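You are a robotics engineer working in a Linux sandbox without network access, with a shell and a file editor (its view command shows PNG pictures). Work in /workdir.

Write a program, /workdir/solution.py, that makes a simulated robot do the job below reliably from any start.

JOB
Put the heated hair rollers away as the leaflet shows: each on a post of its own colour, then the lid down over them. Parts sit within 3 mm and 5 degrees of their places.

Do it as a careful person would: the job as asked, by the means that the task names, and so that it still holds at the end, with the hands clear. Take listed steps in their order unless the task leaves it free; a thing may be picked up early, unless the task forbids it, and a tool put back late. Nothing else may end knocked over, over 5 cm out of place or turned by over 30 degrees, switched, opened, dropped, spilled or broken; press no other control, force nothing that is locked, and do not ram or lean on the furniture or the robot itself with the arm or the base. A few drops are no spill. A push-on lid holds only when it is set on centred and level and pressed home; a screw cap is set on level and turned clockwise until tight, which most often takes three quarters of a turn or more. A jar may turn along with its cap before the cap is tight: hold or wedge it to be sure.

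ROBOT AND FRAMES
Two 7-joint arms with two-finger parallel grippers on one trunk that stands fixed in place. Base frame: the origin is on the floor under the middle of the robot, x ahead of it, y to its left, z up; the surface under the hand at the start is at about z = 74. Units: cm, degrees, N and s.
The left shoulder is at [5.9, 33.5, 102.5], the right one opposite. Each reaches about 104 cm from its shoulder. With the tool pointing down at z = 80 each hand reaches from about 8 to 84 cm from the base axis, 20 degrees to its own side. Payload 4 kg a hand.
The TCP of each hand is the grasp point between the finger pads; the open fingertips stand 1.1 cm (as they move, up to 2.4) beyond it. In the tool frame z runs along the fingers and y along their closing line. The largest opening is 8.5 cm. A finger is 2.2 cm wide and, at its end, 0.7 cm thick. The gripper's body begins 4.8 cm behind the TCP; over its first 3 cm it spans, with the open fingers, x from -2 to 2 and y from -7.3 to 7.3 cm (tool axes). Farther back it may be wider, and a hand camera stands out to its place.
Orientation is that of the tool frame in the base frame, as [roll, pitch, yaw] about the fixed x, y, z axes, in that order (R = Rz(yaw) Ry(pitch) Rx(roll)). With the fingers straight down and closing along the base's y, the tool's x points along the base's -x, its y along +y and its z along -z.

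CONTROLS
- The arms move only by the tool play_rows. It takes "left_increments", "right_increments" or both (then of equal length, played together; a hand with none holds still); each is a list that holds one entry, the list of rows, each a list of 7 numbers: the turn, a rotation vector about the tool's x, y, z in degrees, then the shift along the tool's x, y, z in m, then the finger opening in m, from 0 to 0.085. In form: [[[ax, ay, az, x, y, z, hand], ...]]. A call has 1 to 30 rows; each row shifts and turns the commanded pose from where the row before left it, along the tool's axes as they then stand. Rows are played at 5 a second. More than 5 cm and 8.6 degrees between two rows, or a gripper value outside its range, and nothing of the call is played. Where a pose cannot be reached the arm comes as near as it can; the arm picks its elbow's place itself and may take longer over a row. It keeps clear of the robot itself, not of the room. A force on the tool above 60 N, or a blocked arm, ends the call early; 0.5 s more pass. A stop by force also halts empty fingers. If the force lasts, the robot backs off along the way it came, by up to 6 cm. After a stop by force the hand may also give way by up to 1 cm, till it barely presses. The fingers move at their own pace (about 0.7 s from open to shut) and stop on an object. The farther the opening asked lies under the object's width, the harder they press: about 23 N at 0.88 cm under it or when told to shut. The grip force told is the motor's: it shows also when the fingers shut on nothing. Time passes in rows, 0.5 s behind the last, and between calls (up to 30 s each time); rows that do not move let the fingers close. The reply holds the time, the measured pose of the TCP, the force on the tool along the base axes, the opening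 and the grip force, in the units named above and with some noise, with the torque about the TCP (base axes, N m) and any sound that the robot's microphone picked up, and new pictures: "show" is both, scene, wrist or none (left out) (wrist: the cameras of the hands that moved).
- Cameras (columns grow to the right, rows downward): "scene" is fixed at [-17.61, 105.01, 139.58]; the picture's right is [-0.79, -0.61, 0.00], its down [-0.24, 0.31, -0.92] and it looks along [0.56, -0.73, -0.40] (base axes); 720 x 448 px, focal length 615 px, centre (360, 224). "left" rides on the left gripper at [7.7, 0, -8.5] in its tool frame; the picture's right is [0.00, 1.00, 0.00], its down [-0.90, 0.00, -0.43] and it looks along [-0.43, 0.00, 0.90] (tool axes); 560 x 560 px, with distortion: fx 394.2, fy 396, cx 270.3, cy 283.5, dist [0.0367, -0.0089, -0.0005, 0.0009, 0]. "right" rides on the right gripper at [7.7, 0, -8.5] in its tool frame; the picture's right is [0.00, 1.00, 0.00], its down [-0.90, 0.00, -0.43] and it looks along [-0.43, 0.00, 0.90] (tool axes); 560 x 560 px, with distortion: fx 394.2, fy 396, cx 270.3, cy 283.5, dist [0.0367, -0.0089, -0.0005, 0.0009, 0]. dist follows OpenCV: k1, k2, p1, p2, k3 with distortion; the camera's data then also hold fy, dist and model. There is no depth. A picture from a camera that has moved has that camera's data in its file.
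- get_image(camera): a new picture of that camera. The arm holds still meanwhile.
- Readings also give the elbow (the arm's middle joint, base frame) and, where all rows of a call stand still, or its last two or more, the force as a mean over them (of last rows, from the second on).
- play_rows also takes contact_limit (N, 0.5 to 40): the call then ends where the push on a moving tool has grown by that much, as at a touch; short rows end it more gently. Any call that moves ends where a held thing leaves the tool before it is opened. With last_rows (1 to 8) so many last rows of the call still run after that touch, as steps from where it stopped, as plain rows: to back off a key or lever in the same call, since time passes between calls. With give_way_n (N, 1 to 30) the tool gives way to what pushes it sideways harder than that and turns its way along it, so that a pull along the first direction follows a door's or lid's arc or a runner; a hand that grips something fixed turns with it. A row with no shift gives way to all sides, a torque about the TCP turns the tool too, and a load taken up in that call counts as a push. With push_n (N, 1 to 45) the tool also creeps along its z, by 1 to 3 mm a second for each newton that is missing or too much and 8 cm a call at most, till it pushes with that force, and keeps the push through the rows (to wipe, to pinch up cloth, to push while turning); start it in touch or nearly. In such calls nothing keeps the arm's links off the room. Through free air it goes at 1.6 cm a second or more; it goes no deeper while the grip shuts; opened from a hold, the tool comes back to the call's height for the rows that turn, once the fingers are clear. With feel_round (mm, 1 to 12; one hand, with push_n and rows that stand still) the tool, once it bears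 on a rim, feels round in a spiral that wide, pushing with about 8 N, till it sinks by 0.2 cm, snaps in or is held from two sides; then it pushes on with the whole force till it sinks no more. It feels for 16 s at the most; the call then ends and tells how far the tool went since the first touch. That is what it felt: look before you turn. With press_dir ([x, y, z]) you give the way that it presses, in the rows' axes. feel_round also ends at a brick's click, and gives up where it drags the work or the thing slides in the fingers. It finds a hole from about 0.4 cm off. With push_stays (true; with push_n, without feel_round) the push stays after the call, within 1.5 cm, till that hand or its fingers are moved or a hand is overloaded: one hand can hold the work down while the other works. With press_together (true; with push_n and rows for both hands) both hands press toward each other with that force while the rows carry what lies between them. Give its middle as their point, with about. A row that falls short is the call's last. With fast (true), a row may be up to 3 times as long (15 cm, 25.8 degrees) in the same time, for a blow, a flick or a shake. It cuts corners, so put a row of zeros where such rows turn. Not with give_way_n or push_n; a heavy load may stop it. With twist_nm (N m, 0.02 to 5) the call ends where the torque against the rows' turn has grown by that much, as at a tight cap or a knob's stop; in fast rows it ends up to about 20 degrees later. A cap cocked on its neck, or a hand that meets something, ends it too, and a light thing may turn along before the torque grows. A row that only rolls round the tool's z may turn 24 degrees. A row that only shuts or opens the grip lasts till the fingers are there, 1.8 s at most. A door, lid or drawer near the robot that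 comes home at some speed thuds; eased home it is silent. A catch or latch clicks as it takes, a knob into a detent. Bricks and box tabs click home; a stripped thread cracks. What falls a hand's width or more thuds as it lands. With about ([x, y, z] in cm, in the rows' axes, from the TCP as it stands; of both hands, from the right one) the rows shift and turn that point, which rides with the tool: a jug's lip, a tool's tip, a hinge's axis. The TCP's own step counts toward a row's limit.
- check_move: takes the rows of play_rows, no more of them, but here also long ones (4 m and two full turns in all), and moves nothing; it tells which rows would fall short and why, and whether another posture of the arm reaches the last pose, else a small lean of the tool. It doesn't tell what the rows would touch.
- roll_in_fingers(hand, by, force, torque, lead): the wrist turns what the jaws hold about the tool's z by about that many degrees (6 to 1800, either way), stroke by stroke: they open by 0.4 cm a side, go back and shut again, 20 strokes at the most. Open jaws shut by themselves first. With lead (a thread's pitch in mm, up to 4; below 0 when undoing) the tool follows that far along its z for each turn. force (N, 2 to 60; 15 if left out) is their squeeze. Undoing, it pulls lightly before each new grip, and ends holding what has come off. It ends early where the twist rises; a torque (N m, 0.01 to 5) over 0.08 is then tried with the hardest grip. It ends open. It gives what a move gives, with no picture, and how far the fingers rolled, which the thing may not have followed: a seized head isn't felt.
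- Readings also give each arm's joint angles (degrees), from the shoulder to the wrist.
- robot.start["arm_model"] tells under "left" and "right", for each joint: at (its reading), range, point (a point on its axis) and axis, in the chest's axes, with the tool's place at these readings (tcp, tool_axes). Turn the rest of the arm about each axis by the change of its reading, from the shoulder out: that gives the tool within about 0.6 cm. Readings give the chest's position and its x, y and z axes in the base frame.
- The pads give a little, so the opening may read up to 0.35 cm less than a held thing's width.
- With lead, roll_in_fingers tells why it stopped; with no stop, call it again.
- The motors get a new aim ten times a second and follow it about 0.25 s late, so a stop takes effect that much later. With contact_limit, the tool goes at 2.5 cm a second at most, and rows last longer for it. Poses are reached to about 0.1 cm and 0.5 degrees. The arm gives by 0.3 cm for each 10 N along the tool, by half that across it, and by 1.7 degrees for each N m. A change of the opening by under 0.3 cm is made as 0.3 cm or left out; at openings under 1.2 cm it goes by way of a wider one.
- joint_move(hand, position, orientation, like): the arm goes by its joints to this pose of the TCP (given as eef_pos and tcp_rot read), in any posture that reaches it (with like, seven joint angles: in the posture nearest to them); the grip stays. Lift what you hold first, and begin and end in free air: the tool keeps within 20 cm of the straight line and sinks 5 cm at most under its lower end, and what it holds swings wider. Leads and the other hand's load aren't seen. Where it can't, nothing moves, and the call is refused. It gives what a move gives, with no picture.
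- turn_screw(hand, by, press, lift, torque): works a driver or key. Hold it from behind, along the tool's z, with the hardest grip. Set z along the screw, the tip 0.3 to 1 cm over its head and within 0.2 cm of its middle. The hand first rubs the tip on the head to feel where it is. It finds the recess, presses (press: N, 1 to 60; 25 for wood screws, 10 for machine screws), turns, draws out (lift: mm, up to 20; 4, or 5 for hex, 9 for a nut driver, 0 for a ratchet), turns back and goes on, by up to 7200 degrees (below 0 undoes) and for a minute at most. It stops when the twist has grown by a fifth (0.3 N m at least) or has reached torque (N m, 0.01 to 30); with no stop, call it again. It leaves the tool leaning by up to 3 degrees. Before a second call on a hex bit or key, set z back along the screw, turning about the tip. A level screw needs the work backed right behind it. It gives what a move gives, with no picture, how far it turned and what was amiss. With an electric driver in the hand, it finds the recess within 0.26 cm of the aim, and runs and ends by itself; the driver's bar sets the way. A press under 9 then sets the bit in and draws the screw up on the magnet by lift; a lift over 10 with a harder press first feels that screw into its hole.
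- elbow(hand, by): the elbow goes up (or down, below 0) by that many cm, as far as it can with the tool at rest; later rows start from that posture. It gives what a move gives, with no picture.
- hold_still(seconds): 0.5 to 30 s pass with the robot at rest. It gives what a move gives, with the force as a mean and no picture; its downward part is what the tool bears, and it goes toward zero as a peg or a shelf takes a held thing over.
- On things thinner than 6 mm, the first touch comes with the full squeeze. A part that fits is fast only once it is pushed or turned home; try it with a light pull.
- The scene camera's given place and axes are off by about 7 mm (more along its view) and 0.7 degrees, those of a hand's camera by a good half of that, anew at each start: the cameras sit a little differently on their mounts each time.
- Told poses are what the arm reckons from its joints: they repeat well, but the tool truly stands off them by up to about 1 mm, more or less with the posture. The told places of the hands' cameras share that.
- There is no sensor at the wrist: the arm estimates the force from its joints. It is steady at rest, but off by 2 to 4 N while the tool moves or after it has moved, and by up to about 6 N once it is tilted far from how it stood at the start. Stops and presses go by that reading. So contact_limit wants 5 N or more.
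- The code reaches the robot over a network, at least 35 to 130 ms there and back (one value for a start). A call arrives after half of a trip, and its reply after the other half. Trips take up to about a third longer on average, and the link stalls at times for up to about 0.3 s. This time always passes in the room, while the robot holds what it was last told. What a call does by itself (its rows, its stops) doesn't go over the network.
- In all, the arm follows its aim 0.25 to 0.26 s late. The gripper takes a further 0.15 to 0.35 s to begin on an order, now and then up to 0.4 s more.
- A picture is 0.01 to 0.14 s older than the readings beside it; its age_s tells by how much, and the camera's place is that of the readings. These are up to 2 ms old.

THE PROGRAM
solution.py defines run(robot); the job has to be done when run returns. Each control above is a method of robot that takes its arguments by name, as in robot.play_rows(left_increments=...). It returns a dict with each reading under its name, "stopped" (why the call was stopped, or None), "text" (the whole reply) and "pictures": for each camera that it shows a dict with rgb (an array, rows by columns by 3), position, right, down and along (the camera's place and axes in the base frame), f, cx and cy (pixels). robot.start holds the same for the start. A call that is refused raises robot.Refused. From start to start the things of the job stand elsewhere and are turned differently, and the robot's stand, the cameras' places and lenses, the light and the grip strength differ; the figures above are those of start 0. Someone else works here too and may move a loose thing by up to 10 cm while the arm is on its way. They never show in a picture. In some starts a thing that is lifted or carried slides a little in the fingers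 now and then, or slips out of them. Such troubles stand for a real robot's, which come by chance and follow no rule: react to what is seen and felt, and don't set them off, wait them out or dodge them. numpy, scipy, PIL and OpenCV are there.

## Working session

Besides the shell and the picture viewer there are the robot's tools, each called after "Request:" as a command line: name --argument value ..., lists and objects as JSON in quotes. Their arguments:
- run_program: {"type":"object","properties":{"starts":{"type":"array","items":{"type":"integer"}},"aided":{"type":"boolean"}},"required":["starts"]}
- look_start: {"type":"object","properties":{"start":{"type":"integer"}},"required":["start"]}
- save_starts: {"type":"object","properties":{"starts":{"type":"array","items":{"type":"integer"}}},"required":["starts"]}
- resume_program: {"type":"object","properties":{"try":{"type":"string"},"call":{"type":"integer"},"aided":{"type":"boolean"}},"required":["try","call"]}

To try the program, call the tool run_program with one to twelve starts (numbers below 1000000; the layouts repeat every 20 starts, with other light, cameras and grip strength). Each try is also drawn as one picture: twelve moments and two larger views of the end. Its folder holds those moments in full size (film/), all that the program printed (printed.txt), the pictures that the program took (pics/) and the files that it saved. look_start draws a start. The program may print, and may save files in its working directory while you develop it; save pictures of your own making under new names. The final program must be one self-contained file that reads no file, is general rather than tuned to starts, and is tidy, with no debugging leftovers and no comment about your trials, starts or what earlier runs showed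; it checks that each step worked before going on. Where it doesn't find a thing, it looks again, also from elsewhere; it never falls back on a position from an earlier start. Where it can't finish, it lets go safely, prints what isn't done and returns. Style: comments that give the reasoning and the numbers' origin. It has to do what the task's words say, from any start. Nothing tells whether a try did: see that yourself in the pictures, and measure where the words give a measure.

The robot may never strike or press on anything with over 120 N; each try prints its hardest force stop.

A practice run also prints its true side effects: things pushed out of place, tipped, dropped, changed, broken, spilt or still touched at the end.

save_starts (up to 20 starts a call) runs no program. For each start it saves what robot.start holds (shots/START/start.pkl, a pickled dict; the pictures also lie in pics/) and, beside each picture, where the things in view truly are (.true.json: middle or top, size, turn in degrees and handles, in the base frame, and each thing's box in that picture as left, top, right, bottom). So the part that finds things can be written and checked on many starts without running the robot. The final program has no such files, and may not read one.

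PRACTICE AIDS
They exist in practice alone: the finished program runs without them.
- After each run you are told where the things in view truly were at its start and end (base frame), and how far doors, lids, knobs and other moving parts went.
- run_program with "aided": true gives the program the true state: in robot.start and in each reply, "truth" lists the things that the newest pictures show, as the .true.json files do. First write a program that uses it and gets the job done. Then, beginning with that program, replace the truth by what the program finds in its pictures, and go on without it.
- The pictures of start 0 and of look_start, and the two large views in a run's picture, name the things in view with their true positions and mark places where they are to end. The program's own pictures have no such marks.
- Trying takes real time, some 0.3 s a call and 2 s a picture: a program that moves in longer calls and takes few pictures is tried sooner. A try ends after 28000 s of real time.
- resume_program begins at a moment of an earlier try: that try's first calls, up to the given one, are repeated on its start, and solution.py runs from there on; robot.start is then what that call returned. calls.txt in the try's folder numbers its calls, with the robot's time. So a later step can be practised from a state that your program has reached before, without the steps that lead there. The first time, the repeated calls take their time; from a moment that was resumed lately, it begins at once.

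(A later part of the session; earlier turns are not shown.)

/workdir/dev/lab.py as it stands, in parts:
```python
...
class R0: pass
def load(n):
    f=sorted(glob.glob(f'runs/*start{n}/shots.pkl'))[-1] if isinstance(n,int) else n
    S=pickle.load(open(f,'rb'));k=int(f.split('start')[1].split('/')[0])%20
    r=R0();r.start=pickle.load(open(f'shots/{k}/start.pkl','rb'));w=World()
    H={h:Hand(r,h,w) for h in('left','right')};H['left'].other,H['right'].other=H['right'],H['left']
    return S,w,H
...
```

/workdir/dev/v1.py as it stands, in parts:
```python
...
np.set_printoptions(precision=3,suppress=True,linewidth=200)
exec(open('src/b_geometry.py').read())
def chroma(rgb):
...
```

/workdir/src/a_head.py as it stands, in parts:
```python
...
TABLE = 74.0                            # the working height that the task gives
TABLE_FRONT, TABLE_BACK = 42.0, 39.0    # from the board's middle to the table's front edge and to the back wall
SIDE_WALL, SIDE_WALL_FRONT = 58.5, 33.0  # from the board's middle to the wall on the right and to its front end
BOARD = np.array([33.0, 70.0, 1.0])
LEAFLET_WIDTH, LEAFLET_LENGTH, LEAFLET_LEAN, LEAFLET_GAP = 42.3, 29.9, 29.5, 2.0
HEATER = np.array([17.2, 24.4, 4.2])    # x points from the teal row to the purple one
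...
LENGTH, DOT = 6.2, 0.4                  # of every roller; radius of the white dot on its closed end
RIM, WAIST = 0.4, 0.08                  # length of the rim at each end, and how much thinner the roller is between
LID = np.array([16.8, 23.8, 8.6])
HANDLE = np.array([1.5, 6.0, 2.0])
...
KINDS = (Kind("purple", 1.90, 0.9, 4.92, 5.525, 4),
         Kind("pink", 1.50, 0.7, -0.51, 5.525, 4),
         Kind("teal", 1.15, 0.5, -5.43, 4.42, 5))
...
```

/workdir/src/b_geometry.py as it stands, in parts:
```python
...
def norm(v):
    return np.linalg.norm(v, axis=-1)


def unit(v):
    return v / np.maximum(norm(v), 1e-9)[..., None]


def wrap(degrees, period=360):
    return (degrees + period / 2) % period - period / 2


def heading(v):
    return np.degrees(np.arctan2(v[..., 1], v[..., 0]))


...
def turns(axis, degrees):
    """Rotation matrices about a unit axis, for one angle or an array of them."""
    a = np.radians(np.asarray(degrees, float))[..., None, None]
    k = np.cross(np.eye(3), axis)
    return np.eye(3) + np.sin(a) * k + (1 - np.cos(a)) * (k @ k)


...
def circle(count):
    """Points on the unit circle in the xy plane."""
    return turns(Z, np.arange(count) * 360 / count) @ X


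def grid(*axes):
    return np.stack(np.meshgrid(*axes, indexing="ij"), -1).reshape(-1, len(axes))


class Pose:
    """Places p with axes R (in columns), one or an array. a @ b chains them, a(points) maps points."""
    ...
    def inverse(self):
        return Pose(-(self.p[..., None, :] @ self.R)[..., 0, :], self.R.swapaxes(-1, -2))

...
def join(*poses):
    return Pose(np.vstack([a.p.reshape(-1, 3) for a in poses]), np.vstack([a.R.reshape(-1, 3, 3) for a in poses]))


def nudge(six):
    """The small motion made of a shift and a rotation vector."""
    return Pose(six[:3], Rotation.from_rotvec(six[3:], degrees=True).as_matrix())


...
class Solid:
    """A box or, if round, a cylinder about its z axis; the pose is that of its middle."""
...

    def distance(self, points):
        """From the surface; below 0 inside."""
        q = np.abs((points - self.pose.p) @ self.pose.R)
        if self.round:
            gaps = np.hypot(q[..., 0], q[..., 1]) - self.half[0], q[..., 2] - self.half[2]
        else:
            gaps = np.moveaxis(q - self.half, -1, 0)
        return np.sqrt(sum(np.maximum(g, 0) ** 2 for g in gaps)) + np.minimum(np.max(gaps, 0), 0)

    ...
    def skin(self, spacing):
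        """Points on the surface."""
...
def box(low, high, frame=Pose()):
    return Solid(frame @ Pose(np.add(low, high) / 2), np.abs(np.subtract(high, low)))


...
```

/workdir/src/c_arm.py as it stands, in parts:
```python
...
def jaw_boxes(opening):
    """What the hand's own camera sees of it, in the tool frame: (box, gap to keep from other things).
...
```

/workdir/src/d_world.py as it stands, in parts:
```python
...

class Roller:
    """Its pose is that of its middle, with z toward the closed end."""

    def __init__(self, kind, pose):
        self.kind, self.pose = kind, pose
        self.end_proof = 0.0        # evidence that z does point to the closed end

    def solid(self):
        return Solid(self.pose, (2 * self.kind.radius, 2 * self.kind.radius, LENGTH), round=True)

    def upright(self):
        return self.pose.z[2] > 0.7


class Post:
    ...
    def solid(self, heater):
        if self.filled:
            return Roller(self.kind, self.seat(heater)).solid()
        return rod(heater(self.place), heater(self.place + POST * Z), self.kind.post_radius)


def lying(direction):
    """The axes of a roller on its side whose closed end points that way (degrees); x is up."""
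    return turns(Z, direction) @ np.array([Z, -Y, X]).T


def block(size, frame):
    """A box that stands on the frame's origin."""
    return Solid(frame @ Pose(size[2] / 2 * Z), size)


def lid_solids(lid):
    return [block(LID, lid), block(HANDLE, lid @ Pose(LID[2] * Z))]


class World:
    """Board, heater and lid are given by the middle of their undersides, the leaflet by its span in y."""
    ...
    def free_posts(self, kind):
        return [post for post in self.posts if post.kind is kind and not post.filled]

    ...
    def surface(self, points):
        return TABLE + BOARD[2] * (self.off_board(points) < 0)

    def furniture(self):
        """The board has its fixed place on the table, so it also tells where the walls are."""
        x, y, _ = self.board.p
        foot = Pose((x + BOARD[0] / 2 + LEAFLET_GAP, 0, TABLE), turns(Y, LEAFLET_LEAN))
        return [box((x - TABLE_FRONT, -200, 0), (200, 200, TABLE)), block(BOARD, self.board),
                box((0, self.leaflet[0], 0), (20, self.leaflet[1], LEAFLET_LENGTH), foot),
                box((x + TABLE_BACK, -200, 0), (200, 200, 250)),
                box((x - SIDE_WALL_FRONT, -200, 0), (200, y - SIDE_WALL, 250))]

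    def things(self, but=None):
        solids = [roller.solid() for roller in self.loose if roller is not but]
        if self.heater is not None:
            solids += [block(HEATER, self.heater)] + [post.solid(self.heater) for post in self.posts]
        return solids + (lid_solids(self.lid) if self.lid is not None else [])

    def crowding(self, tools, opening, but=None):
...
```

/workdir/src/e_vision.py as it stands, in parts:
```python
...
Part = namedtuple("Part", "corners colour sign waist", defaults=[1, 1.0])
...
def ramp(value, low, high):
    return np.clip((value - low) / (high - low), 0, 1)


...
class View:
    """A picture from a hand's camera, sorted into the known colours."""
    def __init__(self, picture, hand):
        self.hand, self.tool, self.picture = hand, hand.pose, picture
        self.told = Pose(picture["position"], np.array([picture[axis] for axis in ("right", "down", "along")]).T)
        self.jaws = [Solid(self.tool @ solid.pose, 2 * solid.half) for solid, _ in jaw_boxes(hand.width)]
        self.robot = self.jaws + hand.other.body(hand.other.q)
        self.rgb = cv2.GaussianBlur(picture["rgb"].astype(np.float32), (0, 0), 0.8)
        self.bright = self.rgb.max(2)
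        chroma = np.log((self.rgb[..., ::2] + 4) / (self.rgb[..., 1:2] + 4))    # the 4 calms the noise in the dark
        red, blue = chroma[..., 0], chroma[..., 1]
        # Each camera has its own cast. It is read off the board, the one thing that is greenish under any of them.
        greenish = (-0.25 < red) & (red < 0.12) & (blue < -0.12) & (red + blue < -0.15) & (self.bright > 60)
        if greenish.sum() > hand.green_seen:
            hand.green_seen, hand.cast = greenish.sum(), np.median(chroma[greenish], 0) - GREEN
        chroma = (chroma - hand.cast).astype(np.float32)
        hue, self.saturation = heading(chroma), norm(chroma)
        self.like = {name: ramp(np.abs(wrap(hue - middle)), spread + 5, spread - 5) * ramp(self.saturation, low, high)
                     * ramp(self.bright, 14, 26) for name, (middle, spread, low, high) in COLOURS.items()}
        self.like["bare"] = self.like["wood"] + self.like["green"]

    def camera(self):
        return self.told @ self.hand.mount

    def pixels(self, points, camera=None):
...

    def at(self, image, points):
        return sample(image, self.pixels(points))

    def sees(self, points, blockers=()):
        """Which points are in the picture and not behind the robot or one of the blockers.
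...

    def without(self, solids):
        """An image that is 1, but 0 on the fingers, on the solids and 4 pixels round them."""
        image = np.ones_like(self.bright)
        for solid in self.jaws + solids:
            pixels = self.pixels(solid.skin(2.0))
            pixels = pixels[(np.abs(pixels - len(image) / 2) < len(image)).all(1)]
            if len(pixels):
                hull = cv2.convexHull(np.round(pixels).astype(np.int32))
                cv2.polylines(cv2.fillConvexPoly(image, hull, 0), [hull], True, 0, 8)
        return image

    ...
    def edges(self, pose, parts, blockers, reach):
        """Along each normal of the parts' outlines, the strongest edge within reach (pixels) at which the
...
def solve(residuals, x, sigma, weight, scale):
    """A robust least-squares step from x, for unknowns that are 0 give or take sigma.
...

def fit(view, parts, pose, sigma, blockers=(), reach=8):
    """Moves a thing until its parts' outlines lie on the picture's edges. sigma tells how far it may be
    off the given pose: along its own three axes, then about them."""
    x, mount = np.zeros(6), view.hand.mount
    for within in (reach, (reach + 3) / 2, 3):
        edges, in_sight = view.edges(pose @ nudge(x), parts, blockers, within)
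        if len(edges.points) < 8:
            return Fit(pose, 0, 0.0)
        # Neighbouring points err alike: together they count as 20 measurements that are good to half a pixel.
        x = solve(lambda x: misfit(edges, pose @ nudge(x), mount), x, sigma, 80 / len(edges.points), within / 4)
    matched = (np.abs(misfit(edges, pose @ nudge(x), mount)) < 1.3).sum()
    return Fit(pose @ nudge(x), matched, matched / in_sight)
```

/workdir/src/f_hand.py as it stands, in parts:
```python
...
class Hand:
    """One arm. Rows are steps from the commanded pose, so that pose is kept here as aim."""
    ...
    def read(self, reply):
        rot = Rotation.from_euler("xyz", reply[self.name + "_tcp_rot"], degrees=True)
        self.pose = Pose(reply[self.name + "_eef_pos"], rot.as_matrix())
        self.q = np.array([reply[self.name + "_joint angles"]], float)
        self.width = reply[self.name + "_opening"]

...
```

View /workdir/view/a.jpg

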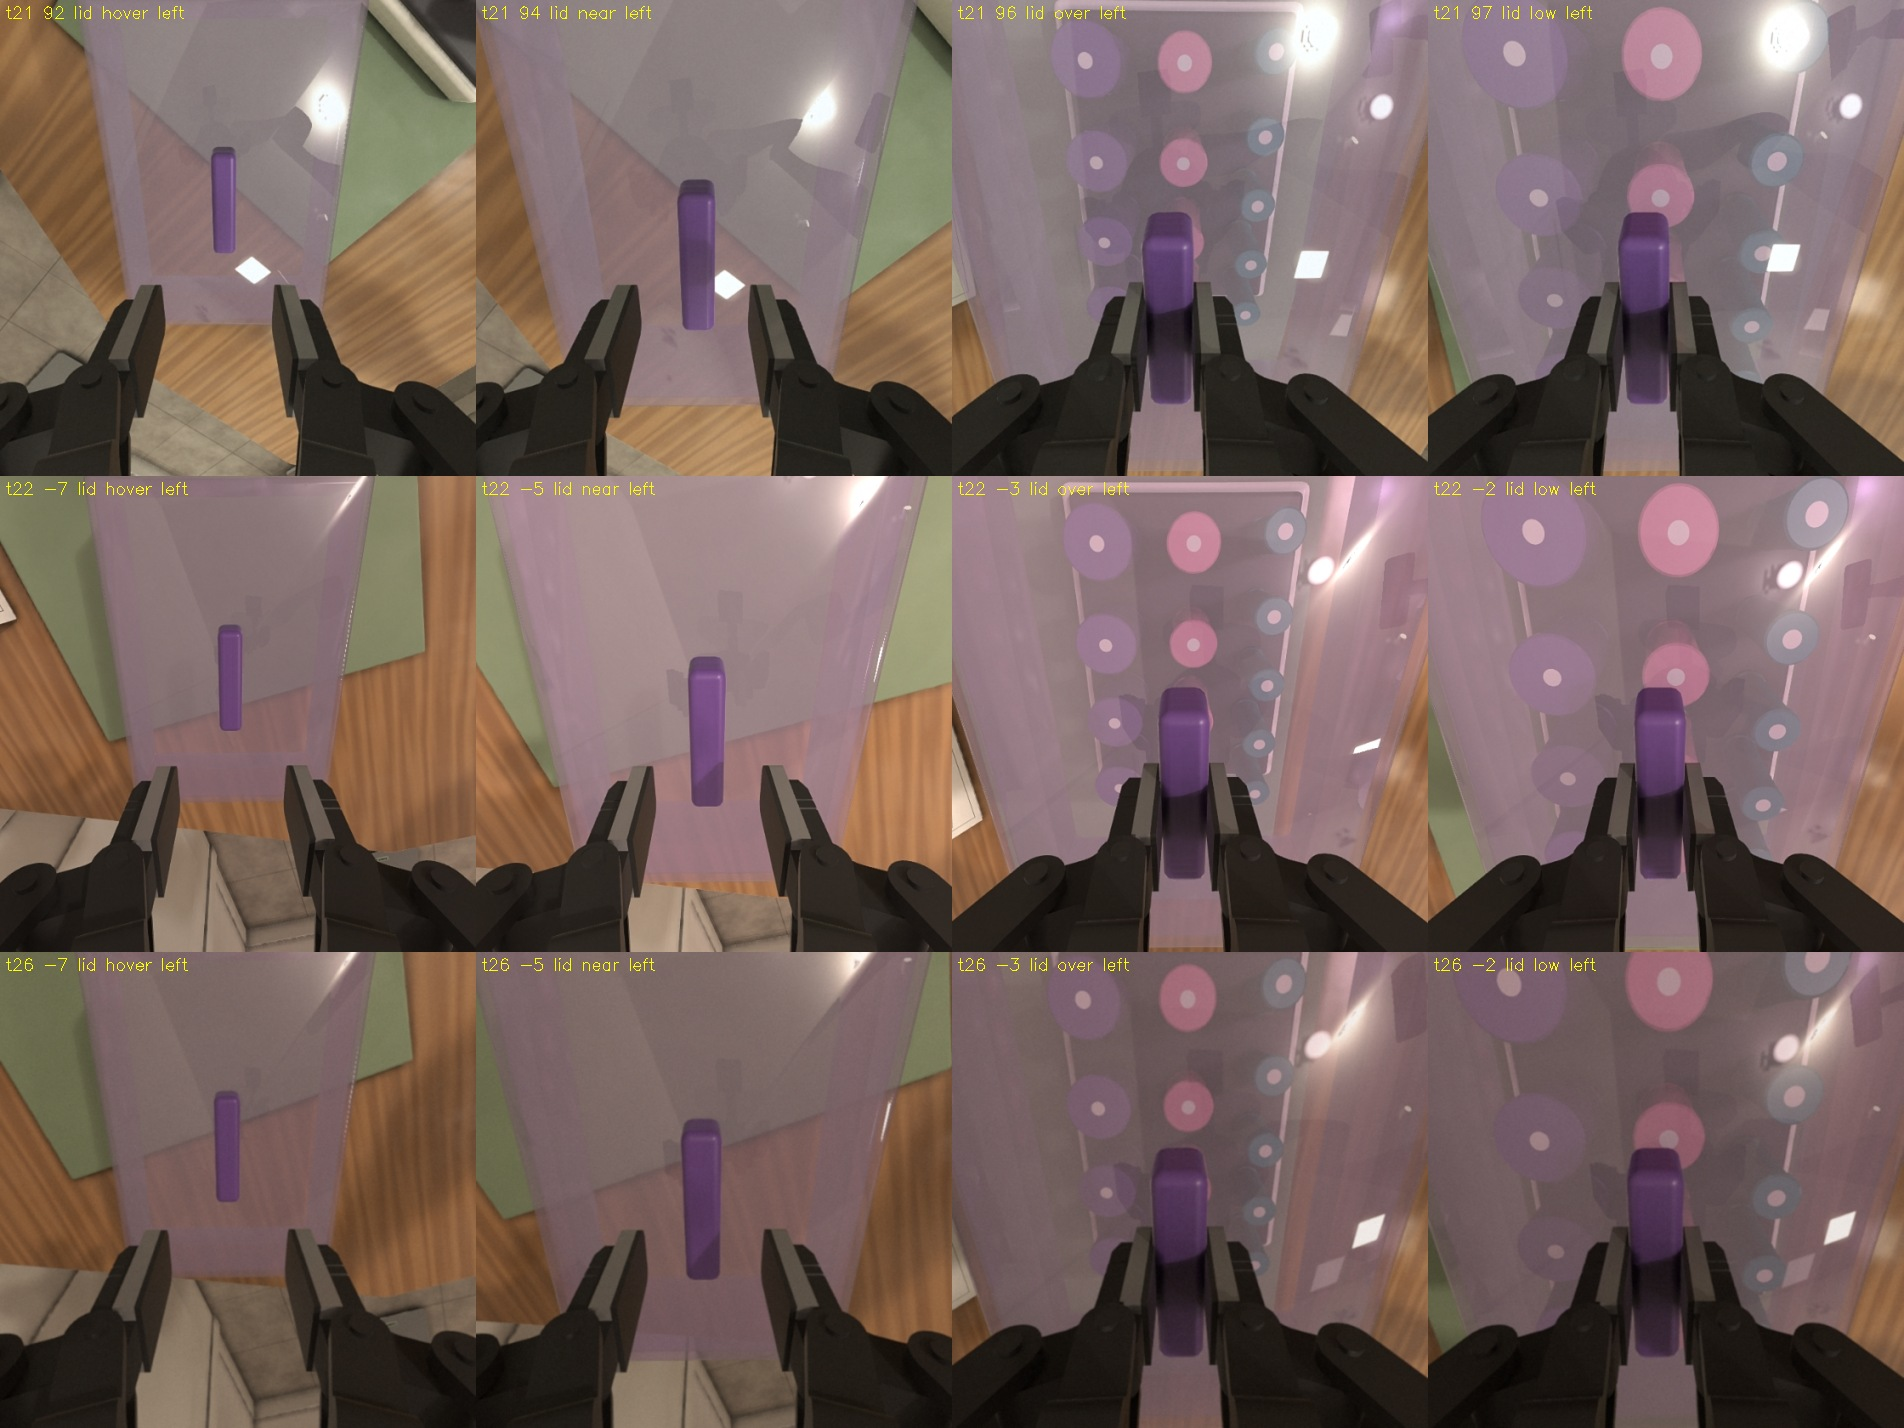

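```bash
cd /workdir && export OMP_NUM_THREADS=1 && python - <<'E'
s=open('src/b_geometry.py').read()
s=s.replace('''    def distance(self, points):
        """From the surface; below 0 inside."""''','''    def moved(self, frame):
        return Solid(frame @ self.pose, 2 * self.half, self.round)

    def grown(self, by):
        return Solid(self.pose, 2 * (self.half + by), self.round)

    def distance(self, points):
        """From the surface; below 0 inside."""''')
open('src/b_geometry.py','w').write(s)

s=open('src/d_world.py').read()
s=s.replace('''    def furniture(self):
        """The board has its fixed place on the table, so it also tells where the walls are."""
        x, y, _ = self.board.p
        foot = Pose((x + BOARD[0] / 2 + LEAFLET_GAP, 0, TABLE), turns(Y, LEAFLET_LEAN))
        return [box((x - TABLE_FRONT, -200, 0), (200, 200, TABLE)), block(BOARD, self.board),
                box((0, self.leaflet[0], 0), (20, self.leaflet[1], LEAFLET_LENGTH), foot),
                box((x + TABLE_BACK, -200, 0), (200, 200, 250)),
                box((x - SIDE_WALL_FRONT, -200, 0), (200, y - SIDE_WALL, 250))]

    def things(self, but=None):
        solids = [roller.solid() for roller in self.loose if roller is not but]
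        if self.heater is not None:
            solids += [block(HEATER, self.heater)] + [post.solid(self.heater) for post in self.posts]
        return solids + (lid_solids(self.lid) if self.lid is not None else [])
''','''    def leaflet_foot(self):
        """The leaflet leans back along this frame's z."""
        return Pose((self.board.p[0] + BOARD[0] / 2 + LEAFLET_GAP, 0, TABLE), turns(Y, LEAFLET_LEAN))

    def leaflet_solid(self, depth):
        return box((0, self.leaflet[0], 0), (depth, self.leaflet[1], LEAFLET_LENGTH), self.leaflet_foot())

    def furniture(self):
        """The board has its fixed place on the table, so it also tells where the walls are."""
        x, y, _ = self.board.p
        return [box((x - TABLE_FRONT, -200, 0), (200, 200, TABLE)), block(BOARD, self.board), self.leaflet_solid(20),
                box((x + TABLE_BACK, -200, 0), (200, 200, 250)),
                box((x - SIDE_WALL_FRONT, -200, 0), (200, y - SIDE_WALL, 250))]

    def heater_solids(self, heater):
        return [block(HEATER, heater)] + [post.solid(heater) for post in self.posts]

    def things(self, but=None):
        """All that is known to stand on the table, but for one roller, the heater or the lid."""
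        solids = [roller.solid() for roller in self.loose if roller is not but]
        if self.heater and self.heater is not but:
            solids += self.heater_solids(self.heater)
        if self.lid and self.lid is not but:
            solids += lid_solids(self.lid)
        return solids
''')
open('src/d_world.py','w').write(s)

s=open('src/e_vision.py').read()
s=s.replace('''        self.jaws = [Solid(self.tool @ solid.pose, 2 * solid.half) for solid, _ in jaw_boxes(hand.width)]
''','''        self.jaws = [solid.moved(self.tool) for solid, _ in jaw_boxes(hand.width)]
''')
s=s.replace('''        self.like["bare"] = self.like["wood"] + self.like["green"]
''','''        self.like["bare"] = self.like["wood"] + self.like["green"]
        # A dot is paler than what is round it, even through the lid; the nearest ones are 35 pixels wide.
        self.pale = np.log(self.rgb.min(2) + 4)
        self.like["dot"] = ramp(cv2.morphologyEx(self.pale, cv2.MORPH_TOPHAT, np.ones((45, 45))), 0.04, 0.2)
''')
s=s.replace('''def fit(view, parts, pose, sigma, blockers=(), reach=8):
    """Moves a thing until its parts' outlines lie on the picture's edges. sigma tells how far it may be
    off the given pose: along its own three axes, then about them."""
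    x, mount = np.zeros(6), view.hand.mount
''','''def fit(view, parts, pose, sigma, blockers=()):
    """Moves a thing until its parts' outlines lie on the picture's edges, which are first sought within 0.6 cm.
    sigma tells how far it may be off the given pose: along its own three axes, then about them."""
    x, mount = np.zeros(6), view.hand.mount
    reach = np.clip(0.6 * view.scale(pose(parts[0].corners.mean(0))), 6, 16)
''')
s=s.replace('''    def at(self, image, points):''','''    def scale(self, point):
        """Pixels to the cm there."""
        return self.picture["f"] / norm(point - self.camera().p)

    def at(self, image, points):''')
s=s.replace('''    def without(self, solids):''','''    def share(self, colour, points, blockers):
        """How much of the points is in sight, and how much of that has the colour."""
        seen = self.sees(points, blockers)
        return seen.mean(), self.at(self.like[colour], points)[seen].sum() / max(seen.sum(), 1)

    def without(self, solids):''')
open('src/e_vision.py','w').write(s)
E
cat > src/e_finding.py <<'E'


# ---------------------------------------------------------------- finding the board, the heater and the lid

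STEP = 0.5
XS, YS = np.arange(20, 105, STEP), np.arange(-60, 85, STEP)     # all that the arms reach of the table
AREA = grid(XS, YS, [0.0]).reshape(len(XS), len(YS), 3)
DECK_POINTS = grid(np.linspace(-7, 7, 5), np.linspace(-10.5, 10.5, 7), [HEATER[2]])
LID_POINTS = grid(np.linspace(-7.5, 7.5, 6), np.linspace(-11, 11, 8), [LID[2]])
HANDLE_POINTS = grid([-0.5, 0, 0.5], np.linspace(-2.5, 2.5, 11), [LID[2] + HANDLE[2]])


def disc(centre, radius, count=48):
    return centre + radius * circle(count)


def heater_parts(world):
    """The coloured ring at the foot of each free post and the white dot on each seated roller."""
    return [Part(disc(post.place + LENGTH * Z, DOT), "dot") if post.filled
            else Part(disc(post.place, post.kind.radius), post.kind.name) for post in world.posts]


def lid_parts():
    """The handle, with its edges rounded by 0.25 cm, and the clear box, which tints the table behind it."""
    core, shell = lid_solids(Pose())[1].grown(-0.25).skin(99), block(LID, Pose()).skin(99)
    ball = 0.25 * unit(grid(*[[-1, -0.4, 0, 0.4, 1]] * 3))
    return [Part((core[:, None] + ball).reshape(-1, 3), "purple"), Part(shell, "bare", -1)]


def see_room(world, views):
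    """The board is where a box of its size covers the most green and the least wood. The leaflet is
    the stretch behind it where the lowest 8 cm show no wood. False if the pictures leave that open."""
    def votes(points, image):
        total = sum(view.at(image(view.like), points) * view.sees(points) for view in views)
        return np.clip(total, -1, 1).astype(np.float32)

    green = votes(AREA + (TABLE + BOARD[2]) * Z, lambda like: like["green"] - like["wood"])
    cover = cv2.blur(green, (int(BOARD[1] / STEP) + 1, int(BOARD[0] / STEP) + 1), borderType=cv2.BORDER_CONSTANT)
    best = AREA[cover > cover.max() - 0.003]
    if cover.max() < 0.3 or np.ptp(best, axis=0).max() > 3:
        return False
    world.board = Pose(best.mean(0) + TABLE * Z)
    paper = votes(world.leaflet_foot()(grid([0.0], YS, np.arange(1.0, 9))), lambda like: 1 - 2 * like["wood"])
    cover = np.convolve(paper.reshape(len(YS), -1).mean(1), np.ones(int(LEAFLET_WIDTH / STEP) + 1), "same")
    best = YS[cover > cover.max() - 0.4]
    world.leaflet = best.min() - LEAFLET_WIDTH / 2, best.max() + LEAFLET_WIDTH / 2
    return True


def best_match(view, patches, known):
    """The level pose on the board at which flat patches (colour, weight, points) agree best with what the
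    picture shows outside the known solids, and the score: the weighted sum of the patches' mean colours."""
    height, fresh, bins = TABLE + BOARD[2], view.without(known), STEP * np.arange(-30.5, 31)
    maps = [weight / len(points) * view.at(view.like[colour] * fresh, AREA + (height + points[0, 2]) * Z)
            for colour, weight, points in patches]
    best, pose = -np.inf, None
    for R in turns(Z, np.arange(0, 360, 4)):
        kernels = (np.histogram2d(*(points @ R.T).T[:2], [bins, bins])[0] for _, _, points in patches)
        score = sum(cv2.filter2D(image, -1, kernel, borderType=cv2.BORDER_CONSTANT) for image, kernel in zip(maps, kernels))
        if score.max() > best:
            best, pose = score.max(), Pose(AREA.reshape(-1, 3)[score.argmax()] + height * Z, R)
    return pose, best


def search_heater(world, view):
    """Each row of posts shows its colour, on the deck or on top of the seated rollers; the deck is not bare."""
    patches = [("bare", -1.0, DECK_POINTS)]
    for kind in KINDS:
        for filled in (False, True):
            rings = [disc(post.place + filled * LENGTH * Z, 0.7 * kind.radius, 8)
                     for post in world.posts if post.kind is kind and post.filled == filled]
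            if rings:
                patches.append((kind.name, len(rings) / len(world.posts), np.vstack(rings)))
    pose, score = best_match(view, patches, view.load + [world.leaflet_solid(0.1)])
    return pose if score > 0.25 else None


def search_lid(world, view):
    """A narrow purple bar with no bare table for a lid's size round it."""
    beside = np.vstack([HANDLE_POINTS[::3] + shift * X for shift in (-1.6, 2.6)])
    patches = [("purple", 1.0, HANDLE_POINTS), ("purple", -0.6, beside), ("bare", -2.0, LID_POINTS)]
    pose, score = best_match(view, patches, view.load + world.things(world.lid) + [world.leaflet_solid(0.1)])
    return pose if score > 0.2 else None


def levelled(world, pose):
    return Pose(np.append(pose.p[:2], world.surface(pose.p)), turns(Z, heading(pose.x)))


def fit_resting(view, parts, resting, pose, sigma, blockers):
    """One picture tells distance poorly, so a thing is taken to rest flat on what is under it. It is left
    free to be higher, lower or tilted only where that fits clearly better."""
    flat = fit(view, parts, resting, sigma, blockers)
    if flat.quality < 0.85:
        free = fit(view, parts, pose, [0.7, 0.7, 0.7, 8, 8, sigma[5]], blockers)
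        if free.quality > flat.quality + 0.12:
            return free
    return flat


def measure_heater(world, view, pose, sigma=(0.7, 0.7, 0.15, 0.3, 0.3, 3)):
    """The little play in height and tilt takes up the arm's own error, so that a roller
    in the fingers and a post stand right toward each other when both come from one picture."""
    if pose:
        blockers = view.load + world.heater_solids(pose) + [roller.solid() for roller in world.loose]
        found = fit(view, heater_parts(world), levelled(world, pose), sigma, blockers)
        if found.quality > 0.6 and found.matched > 35:
            return found.pose
    return None


def measure_lid(world, view, pose):
    if pose:
        blockers = view.load + world.things(world.lid)
        found = fit_resting(view, lid_parts(), levelled(world, pose), pose, [0.7, 0.7, 0.1, 0.2, 0.2, 4], blockers)
        handle = fit(view, lid_parts()[:1], found.pose, [0.1, 0.1, 0.1, 0, 0, 0.5], blockers)
        if handle.quality > 0.55 and handle.matched > 14:
            return found.pose
    return None


def follow_large(world, view, pose, points, measure, search):
    """Where the heater or the lid is now, or None if it is not where it was; also whether this picture showed it."""
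    in_sight, bare = view.share("bare", pose(points), view.load) if pose else (0, 0)
    gone = in_sight > 0.15 and bare > 0.25
    found = None if gone else measure(world, view, pose)
    if not found and (gone or not pose or in_sight > 0.5):
        found = measure(world, view, search(world, view))
    return found or (None if gone else pose), bool(found)


def calibrate(world, views):
    """Each camera sits a little off its told place. Finds the two mounts with which all these pictures put the
    heater in one place, level on the board. Returns the largest disagreement that is left."""
    corners, sightings = DECK_POINTS[[0, 6, -7, -1]], []
    for view in views:
        sigma = (1, 1, 1, 1, 1, 3)
        pose = measure_heater(world, view, world.heater, sigma) or measure_heater(world, view, search_heater(world, view), sigma)
        if pose:
            sightings.append((view, view.camera().inverse()(pose(corners))))
    hands = list(dict.fromkeys(view.hand for view, _ in sightings))
    first = levelled(world, world.heater)

    def mounts(x):
        return {hand: nudge(six) for hand, six in zip(hands, x[6:].reshape(-1, 6))}

    def residuals(x):
        true, mount = (first @ nudge(x[:6]))(corners), mounts(x)
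        return np.concatenate([((view.told @ mount[view.hand])(seen) - true).ravel() for view, seen in sightings])

    # The task gives about 0.4 cm, more along the view, and 0.4 degrees; the arm itself is good to 0.1 cm.
    sigma = [2, 2, 0, 0, 0, 3] + [0.3, 0.3, 0.7, 0.3, 0.3, 0.4] * len(hands)
    x = np.zeros(len(sigma))
    for _ in range(2):
        x = solve(residuals, x, sigma, 1 / 0.1 ** 2, 0.15)
    world.heater = first @ nudge(x[:6])
    for hand, mount in mounts(x).items():
        hand.mount = mount
    return np.abs(residuals(x)).max(), [view for view, _ in sightings]


# ---------------------------------------------------------------- finding the rollers

def roller_parts(view, roller):
    """The dot counts only where it is known to face the camera."""
    body = np.vstack([disc(end * LENGTH / 2 * Z, roller.kind.radius) for end in (-1, 1)])
    parts = [Part(body, roller.kind.name, 1, 1 - WAIST / roller.kind.radius), Part(disc(LENGTH / 2 * Z, DOT), "dot")]
    facing = unit(view.camera().p - roller.pose(LENGTH / 2 * Z)) @ roller.pose.z
    return parts if facing > 0.35 and (roller.upright() or roller.end_proof > SURE) else parts[:1]


def end_evidence(view, roller, blockers):
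    """Above 0 where z points to the closed end: that has a white dot, the other a dark bore. An end
    counts in full where the dot's radius, foreshortened, spans 3 pixels."""
    evidence = 0.0
    for end in (1, -1):
        centre = roller.pose(end * LENGTH / 2 * Z)
        facing = end * unit(view.camera().p - centre) @ roller.pose.z
        points = roller.pose(np.vstack([disc(end * LENGTH / 2 * Z, r, 8) for r in (0.15, 0.8 * roller.kind.radius)]))
        if facing > 0.15 and view.sees(points[:8], blockers).all():
            middle, round_it = np.median(view.at(view.pale, points).reshape(2, 8), 1)
            evidence += end * np.clip((middle - round_it) / 0.3, -1, 1) * min(1, facing * DOT * view.scale(centre) / 3)
    return evidence


def support(world, points):
    """The height that a roller would rest at: on the table, the board or the heater's deck."""
    if not world.heater:
        return world.surface(points)
    over_deck = (np.abs(world.heater.inverse()(points * [1, 1, 0] + world.heater.p[2] * Z)) < HEATER / 2)[..., :2].all(-1)
    return np.where(over_deck, world.heater.p[2] + HEATER[2], world.surface(points))


def blockers_of(world, view, roller):
    return view.load + world.things(roller) + [block(BOARD, world.board), world.leaflet_solid(0.1)]


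def measure_roller(world, view, roller):
    """The roller as this picture shows it near its given pose, or None; and the quality of the fit."""
    pose, blockers = roller.pose, blockers_of(world, view, roller)
    foot = np.append(pose.p[:2], support(world, pose.p))
    if roller.upright():
        resting, sigma = Pose(foot + LENGTH / 2 * Z), [0.7, 0.7, 0.05, 0.1, 0.1, 0]
    else:
        resting, sigma = Pose(foot + roller.kind.radius * Z, lying(heading(pose.z))), [0.05, 0.7, 0.7, 12, 0.1, 0]
    found = fit_resting(view, roller_parts(view, roller), resting, pose, sigma, blockers)
    seen = Roller(roller.kind, found.pose)
    evidence = end_evidence(view, seen, blockers)
    # Half of its outline's length must be on edges, and a standing one must show its dot.
    enough = found.matched > 0.4 * (LENGTH + 2 * roller.kind.radius) * 2 * view.scale(pose.p) / 5
    if found.quality < 0.6 or not enough or seen.upright() and evidence < 0.15:
        return None, 0.0
    seen.end_proof = roller.end_proof + evidence
    if seen.end_proof < 0:
        seen.pose, seen.end_proof = seen.pose @ Pose(R=turns(X, 180)), -seen.end_proof
    return seen, found.quality


def coverage(view, image, kind, poses):
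    """How well a roller at each pose fills a patch of the image: it should be inside, and a larger one should not."""
    inner, outer = (view.at(image, poses(Roller(kind, Pose()).solid().grown(by).skin(1.5))) for by in (-0.3, 0.7))
    return inner.mean(1) - 0.5 * np.maximum(outer, 0).mean(1)


def search_rollers(world, view, kind):
    """Adds the rollers that account for patches of this colour which nothing known accounts for."""
    known = view.load + world.things()[:] + [world.leaflet_solid(0.1)]
    if world.heater:
        known = [solid for solid in known if solid.round or solid.half[2] != HEATER[2] / 2]
        known += [Solid(world.heater @ Pose(post.place), (2 * kind.radius,) * 2 + (0,), True) for post in world.free_posts(kind)]
    fresh = view.like[kind.name] * view.without(known)
    solid_patches = cv2.blur(fresh, (7, 7))
    if solid_patches.max() < 0.8:
        return
    feet = AREA.reshape(-1, 3) + support(world, AREA).reshape(-1, 1) * Z
    middles = [feet + height * Z for height in (LENGTH / 2, kind.radius)]
    middles = [points[view.at(solid_patches, points) > 0.5] for points in middles]
    obstacles = world.things() + world.furniture()[2:]
    middles = [points[np.min([solid.distance(points) for solid in obstacles], 0) > 0.7 * kind.radius] for points in middles]
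    guesses = [Pose(middles[0]), join(Pose(middles[1][:, None], lying(np.arange(0, 180, 15))))]
    for _ in range(kind.count + 5):
        scores = [coverage(view, fresh - 1.5 * view.like["bare"], kind, poses) if poses else np.zeros(0) for poses in guesses]
        top = max(score.max(initial=0) for score in scores)
        if top < 0.25:
            break
        # The best guess, standing or lying, and the best of the other sort for the same patch.
        leader = join(*guesses)[np.concatenate(scores).argmax()]
        same = [norm(view.pixels(poses.p) - view.pixels(leader.p)) < 1.5 * view.scale(leader.p) for poses in guesses]
        tried = [measure_roller(world, view, Roller(kind, poses[near][score[near].argmax()]))
                 for poses, score, near in zip(guesses, scores, same) if near.any()]
        roller = max(tried, key=lambda pair: pair[1])[0]
        guesses = [poses[~near] for poses, near in zip(guesses, same)]
        if roller and min(solid.distance(roller.pose.p) for solid in world.things() + obstacles) > 0.6 * kind.radius:
            world.loose.append(roller)
            fresh *= view.without([roller.solid()])


def see_rollers(world, view):
    """Measures the known rollers that are in sight, drops those that are gone and adds new ones. Returns those seen."""
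    seen, doubted = [], []
    for roller in sorted(world.loose, key=lambda roller: -view.scale(roller.pose.p)):
        in_sight, coloured = view.share(roller.kind.name, roller.solid().grown(-0.4).skin(1.5), blockers_of(world, view, roller))
        now = measure_roller(world, view, roller)[0] if in_sight > 0.4 else None
        if now:
            roller.pose, roller.end_proof = now.pose, now.end_proof
            seen.append(roller)
        elif in_sight > 0.4:
            world.loose.remove(roller)
            doubted += [roller] * bool(coloured > 0.7)
    count = len(world.loose)
    for kind in KINDS:
        search_rollers(world, view, kind)
    seen += world.loose[count:]
    # One that has its colour but no clear outline here is kept, unless a new one takes its place.
    world.loose += [old for old in doubted if all(new.solid().distance(old.pose.p) > 0.5 for new in seen)]
    return seen


def observe(world, view):
    """Brings the world up to date with a picture; returns what it showed: rollers, "heater" and "lid"."""
    world.heater, heater = follow_large(world, view, world.heater, DECK_POINTS, measure_heater, search_heater)
    world.lid, lid = follow_large(world, view, world.lid, LID_POINTS, measure_lid, search_lid)
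    return see_rollers(world, view) + ["heater"] * heater + ["lid"] * lid
E
python - <<'E'
s=open('/workdir/src/e_vision.py').read()
s=s.replace("        self.robot = self.jaws + hand.other.body(hand.other.q)\n","        self.robot = self.jaws + hand.other.body(hand.other.q)\n        self.load = [solid.moved(self.tool) for solid in hand.load]\n")
open('/workdir/src/e_vision.py','w').write(s)
s=open('/workdir/src/d_world.py').read()
s=s.replace('''class Roller:
''','''SURE = 0.7      # evidence from which on a roller's closed end counts as known; one clear sight of an end gives 1


class Roller:
''')
open('/workdir/src/d_world.py','w').write(s)
E
cat > dev/g1.py <<'E'
# room + first sight on all 20 starts' two start pictures, and on the runs' four
exec(open('dev/lab.py').read())
import json
def things(s):
    T={}
    for f in glob.glob(f'shots/{s}/pics/*.true.json'):
        for t in json.load(open(f))['things']: T[t['name'],tuple(t['centre'])]=t
    return list(T.values())
for k in eval(sys.argv[1]):
    r=R0();r.start=pickle.load(open(f'shots/{k}/start.pkl','rb'));w=World()
    H={h:Hand(r,h,w) for h in('left','right')};H['left'].other,H['right'].other=H['right'],H['left']
    V=[View(r.start['pictures'][h],H[h]) for h in H];t0=time.time()
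    ok=see_room(w,V);T=things(k)
    b=[t['centre'] for t in T if t['name']=='roller board']
    print(k,ok,ok and w.board.p,b,ok and np.mean(w.leaflet).round(1),ok and np.ptp(w.leaflet),f'{time.time()-t0:.1f}s',end=' ')
    if not ok: print();continue
    t0=time.time()
    for v in V: observe(w,v)
    h=[t for t in T if t['name']=='roller heater'][0];l=[t for t in T if 'lid' in t['name']][0]
    print('H',w.heater and (w.heater.p[:2]-h['centre'][:2],wrap(heading(w.heater.x)-h['yaw']-90).round(1)),'L',w.lid and (w.lid.p[:2]-l['centre'][:2],wrap(heading(w.lid.x)-l['yaw']-90,180).round(1)),end=' ')
    R=[t for t in T if t['name'].endswith('roller')];err=[]
    for o in w.loose:
        t=min((t for t in R if o.kind.name in t['name']),key=lambda t:norm(o.pose.p-t['centre']));d=norm(o.pose.p-t['centre'])
        if d>1.5 or o.upright()!=(t['tilt']<45): err.append((o.kind.name,o.pose.p,o.upright(),d.round(1),t['tilt']))
    print(len(w.loose),err,f'{time.time()-t0:.1f}s',flush=True)
E
python dev/g1.py "range(10)" > view/o1 2>&1 & python dev/g1.py "range(10,20)" > view/o2 2>&1; wait; cat view/o1 view/o2 | sed 's/np.float64//g;s/array//g'
```

```text
0 True [63.5  10.25 74.  ] [[64.0, 10.0, 74.5]] 8.5 42.3 0.0s H (([-0.57, -0.06]), (0.2)) L None 12 [('purple', ([63.27, 44.82, 75.35]), np.False_, (33.1), 0), ('pink', ([ 83.09, -23.29,  75.49]), np.False_, (4.6), 0), ('pink', ([59.54, -4.21, 76.5 ]), np.False_, (2.4), 0), ('pink', ([ 58.81, -13.3 ,  76.42]), np.False_, (2.4), 0), ('teal', ([52.41, -8.68, 76.64]), np.False_, (2.1), 0)] 2.8s
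1 True [64.5 15.  74. ] [[64.0, 15.0, 74.5]] 16.5 42.3 0.0s H (([0.71, 0.24]), (-0.3)) L (([0.8 , 0.48]), (-0.5)) 11 [('teal', ([79.34, 19.09, 76.16]), np.False_, (3.2), 0)] 2.0s
2 True [64.  5. 74.] [[64.0, 5.0, 74.5]] 5.0 43.3 0.0s H (([ 0.1 , -0.16]), (0.0)) L None 13 [('purple', ([66.36,  0.91, 77.83]), np.False_, (15.4), 0), ('pink', ([ 77.82, -22.38,  76.52]), np.False_, (2.6), 0), ('pink', ([61.25, -9.92, 76.39]), np.False_, (2.3), 0), ('teal', ([ 78.06, -13.9 ,  76.96]), np.False_, (1.9), 0)] 4.1s
3 True [69. 10. 74.] [] 11.5 42.3 0.1s H (([-0.01,  0.07]), (-0.5)) L None 12 [('purple', ([75.87,  0.12, 77.3 ]), np.False_, (1.2), 0), ('purple', ([ 83.24, -25.15,  76.85]), np.False_, (2.0), 0), ('pink', ([ 62.1 , -17.76,  76.01]), np.False_, (2.6), 0), ('teal', ([ 75.13, -12.15,  77.07]), np.False_, (1.5), 0), ('teal', ([ 72.43, -23.67,  76.14]), np.False_, (2.7), 0)] 2.8s
4 True [64.5 10.5 74. ] [[64.0, 10.0, 74.5]] 11.2 42.8 0.1s H (([0.56, 0.87]), (0.2)) L None 13 [('purple', ([64.36, 45.05, 76.9 ]), np.False_, (43.5), 0), ('pink', ([ 72.59, -23.53,  76.5 ]), np.False_, (2.4), 0), ('pink', ([ 77.4 , -24.41,  77.11]), np.True_, (1.5), 0), ('teal', ([42.1 , -0.14, 75.16]), np.False_, (2.8), 0)] 2.8s
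5 True [63.5  5.  74. ] [[64.0, 5.0, 74.5]] 6.0 42.3 0.1s H None L None 11 [('pink', ([ 74.47, -28.04,  76.51]), np.False_, (2.2), 0), ('pink', ([ 80.02, -26.24,  76.51]), np.False_, (2.6), 0), ('teal', ([ 45.11, -15.  ,  75.16]), np.False_, (2.7), 0), ('teal', ([ 82.18, -20.04,  75.14]), np.False_, (5.0), 0)] 4.1s
6 True [63.5 20.5 74. ] [[64.0, 20.0, 74.5]] 20.0 42.3 0.1s H (([-0.1 ,  0.26]), (0.2)) L None 12 [('teal', ([ 77.8 , -16.28,  75.16]), np.False_, (2.6), 0), ('teal', ([62.08,  4.22, 76.49]), np.False_, (2.1), 0)] 3.1s
7 True [64.    5.25 74.  ] [[64.0, 5.0, 74.5]] 4.2 42.8 0.0s H (([0.3, 0.2]), (-0.7)) L None 12 [('pink', ([63.68, -9.04, 76.5 ]), np.False_, (2.6), 0), ('teal', ([ 76.93, -21.79,  76.17]), np.False_, (2.9), 0), ('teal', ([ 76.16, -26.76,  76.17]), np.False_, (2.8), 0)] 4.2s
8 True [63.33 14.83 74.  ] [[64.0, 15.0, 74.5]] 13.0 43.3 0.0s H (([-0.68, -0.27]), (-0.1)) L None 11 [('pink', ([45.84,  3.76, 75.64]), np.False_, (1.9), 0), ('teal', ([ 76.5 , -18.91,  76.14]), np.False_, (2.5), 0)] 2.6s
9 True [63.5  5.  74. ] [[64.0, 5.0, 74.5]] 4.5 42.3 0.1s H None L None 13 [('purple', ([67.14, 45.58, 75.51]), np.False_, (36.6), 0), ('purple', ([45.15,  1.44, 75.01]), np.False_, (2.3), 0), ('purple', ([ 74.36, -18.76,  76.9 ]), np.False_, (1.8), 0), ('pink', ([ 65.35, -25.65,  76.49]), np.False_, (2.0), 0), ('pink', ([ 83.35, -21.54,  75.26]), np.False_, (4.5), 0), ('teal', ([ 75.85, -32.47,  75.15]), np.False_, (3.0), 0), ('teal', ([ 67.59, -13.48,  76.42]), np.False_, (2.3), 0), ('teal', ([ 83.25, -26.85,  75.16]), np.False_, (4.9), 0)] 4.9s
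10 True [63.75  0.5  74.  ] [[64.0, 0.0, 74.5]] 5.5 42.3 0.0s H (([-0.7 , -0.12]), (-0.4)) L None 13 [('teal', ([74.78,  8.07, 76.78]), np.False_, (1.7), 0), ('pink', ([ 83.79, -25.69,  75.51]), np.False_, (5.4), 0), ('teal', ([ 78.64, -35.  ,  76.4 ]), np.False_, (3.3), 0)] 2.9s
11 True [64.  15.5 74. ] [[64.0, 15.0, 74.5]] 19.2 42.8 0.0s H (([ 0.12, -0.  ]), (-0.1)) L None 13 [('purple', ([ 55.94, -24.92,  74.46]), np.False_, (1.5), 89), ('pink', ([57.63, -4.55, 75.56]), np.False_, (3.1), 0), ('pink', ([ 73.56, -12.13,  76.5 ]), np.False_, (2.1), 0), ('teal', ([ 84.  , -18.46,  75.16]), np.False_, (4.8), 0)] 2.8s
12 True [64.   10.25 74.  ] [[64.0, 10.0, 74.5]] 12.0 42.3 0.1s H (([0.06, 0.58]), (-0.1)) L None 14 [('purple', ([70.25, 43.68, 74.92]), np.False_, (42.2), 0), ('purple', ([77.65,  1.38, 76.91]), np.False_, (1.7), 0), ('purple', ([ 59.14, -13.74,  76.64]), np.False_, (1.9), 0), ('pink', ([ 81.44, -19.48,  77.11]), np.True_, (2.0), 0), ('teal', ([ 70.63, -27.42,  75.15]), np.False_, (2.8), 0), ('teal', ([ 74.77, -19.89,  76.17]), np.False_, (3.0), 0)] 4.3s
13 True [64.25 20.   74.  ] [[64.0, 20.0, 74.5]] 22.8 42.8 0.0s H (([0.13, 0.08]), (-0.3)) L None 11 [('teal', ([68.77, -0.36, 76.15]), np.False_, (3.4), 0), ('pink', ([79.29, -4.91, 76.19]), np.False_, (2.8), 0), ('pink', ([ 83.8 , -13.03,  75.5 ]), np.False_, (4.5), 0)] 2.6s
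14 True [63.5 20.5 74. ] [[64.0, 20.0, 74.5]] 19.8 43.8 0.1s H None L None 12 [('pink', ([70.07, -8.89, 76.49]), np.False_, (1.8), 0), ('pink', ([58.15, -3.2 , 75.87]), np.False_, (2.6), 0), ('pink', ([74.92, -2.06, 76.49]), np.False_, (2.0), 0), ('teal', ([79.42, -9.44, 76.16]), np.False_, (2.2), 0)] 4.2s
15 True [64.  0. 74.] [[64.0, 0.0, 74.5]] -2.0 42.3 0.0s H (([0.1 , 0.61]), (0.1)) L None 13 [('teal', ([75.31, -4.31, 76.89]), np.False_, (2.0), 0), ('purple', ([ 69.48, -25.6 ,  76.62]), np.False_, (1.7), 0), ('pink', ([ 71.34, -37.05,  75.82]), np.False_, (1.6), 0), ('pink', ([ 65.28, -38.39,  73.53]), np.False_, (2.2), 89), ('teal', ([ 44.42, -12.3 ,  75.15]), np.False_, (2.4), 0), ('teal', ([ 77.05, -28.44,  76.16]), np.False_, (2.4), 0), ('teal', ([ 82.42, -28.98,  75.14]), np.False_, (1.5), 90)] 2.8s
16 True [64. 11. 74.] [[64.0, 10.0, 74.5]] 10.2 42.8 0.1s H (([0.18, 0.76]), (0.0)) L (([0.49, 0.57]), (0.2)) 13 [('teal', ([74.5 , 14.41, 76.16]), np.False_, (2.9), 0), ('purple', ([72.31,  4.16, 76.89]), np.False_, (2.2), 0), ('pink', ([ 70.9 , -19.97,  76.54]), np.False_, (2.3), 0), ('pink', ([45.39, 15.38, 75.5 ]), np.False_, (3.1), 0), ('teal', ([ 70.14, -26.5 ,  75.14]), np.False_, (1.6), 90)] 2.3s
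17 True [64.    9.75 74.  ] [[64.0, 10.0, 74.5]] 9.5 42.3 0.1s H (([ 0.45, -0.05]), (-0.6)) L None 13 [('pink', ([ 80.7 , -25.03,  77.1 ]), np.True_, (2.7), 0), ('teal', ([ 75.6 , -16.71,  77.12]), np.False_, (2.3), 0), ('teal', ([45.3 ,  4.48, 75.16]), np.False_, (2.9), 0)] 4.4s
18 True [64.    5.75 74.  ] [[64.0, 5.0, 74.5]] 5.5 42.3 0.1s H (([-0.15,  0.27]), (0.1)) L None 12 [('pink', ([ 63.27, -31.07,  75.32]), np.False_, (2.5), 0), ('pink', ([ 83.85, -27.99,  75.52]), np.False_, (4.9), 0)] 3.3s
19 True [64. 10. 74.] [[64.0, 10.0, 74.5]] 9.8 42.8 0.1s H (([0.26, 0.26]), (0.5)) L None 13 [('pink', ([ 58.31, -11.19,  76.13]), np.False_, (2.8), 0), ('pink', ([ 81.9 , -16.51,  75.51]), np.False_, (5.5), 0), ('teal', ([ 79.98, -25.18,  75.17]), np.False_, (5.5), 0), ('teal', ([76.11, -7.61, 77.15]), np.False_, (2.3), 0), ('teal', ([ 72.43, -15.82,  76.17]), np.False_, (3.4), 0)] 4.5s
```

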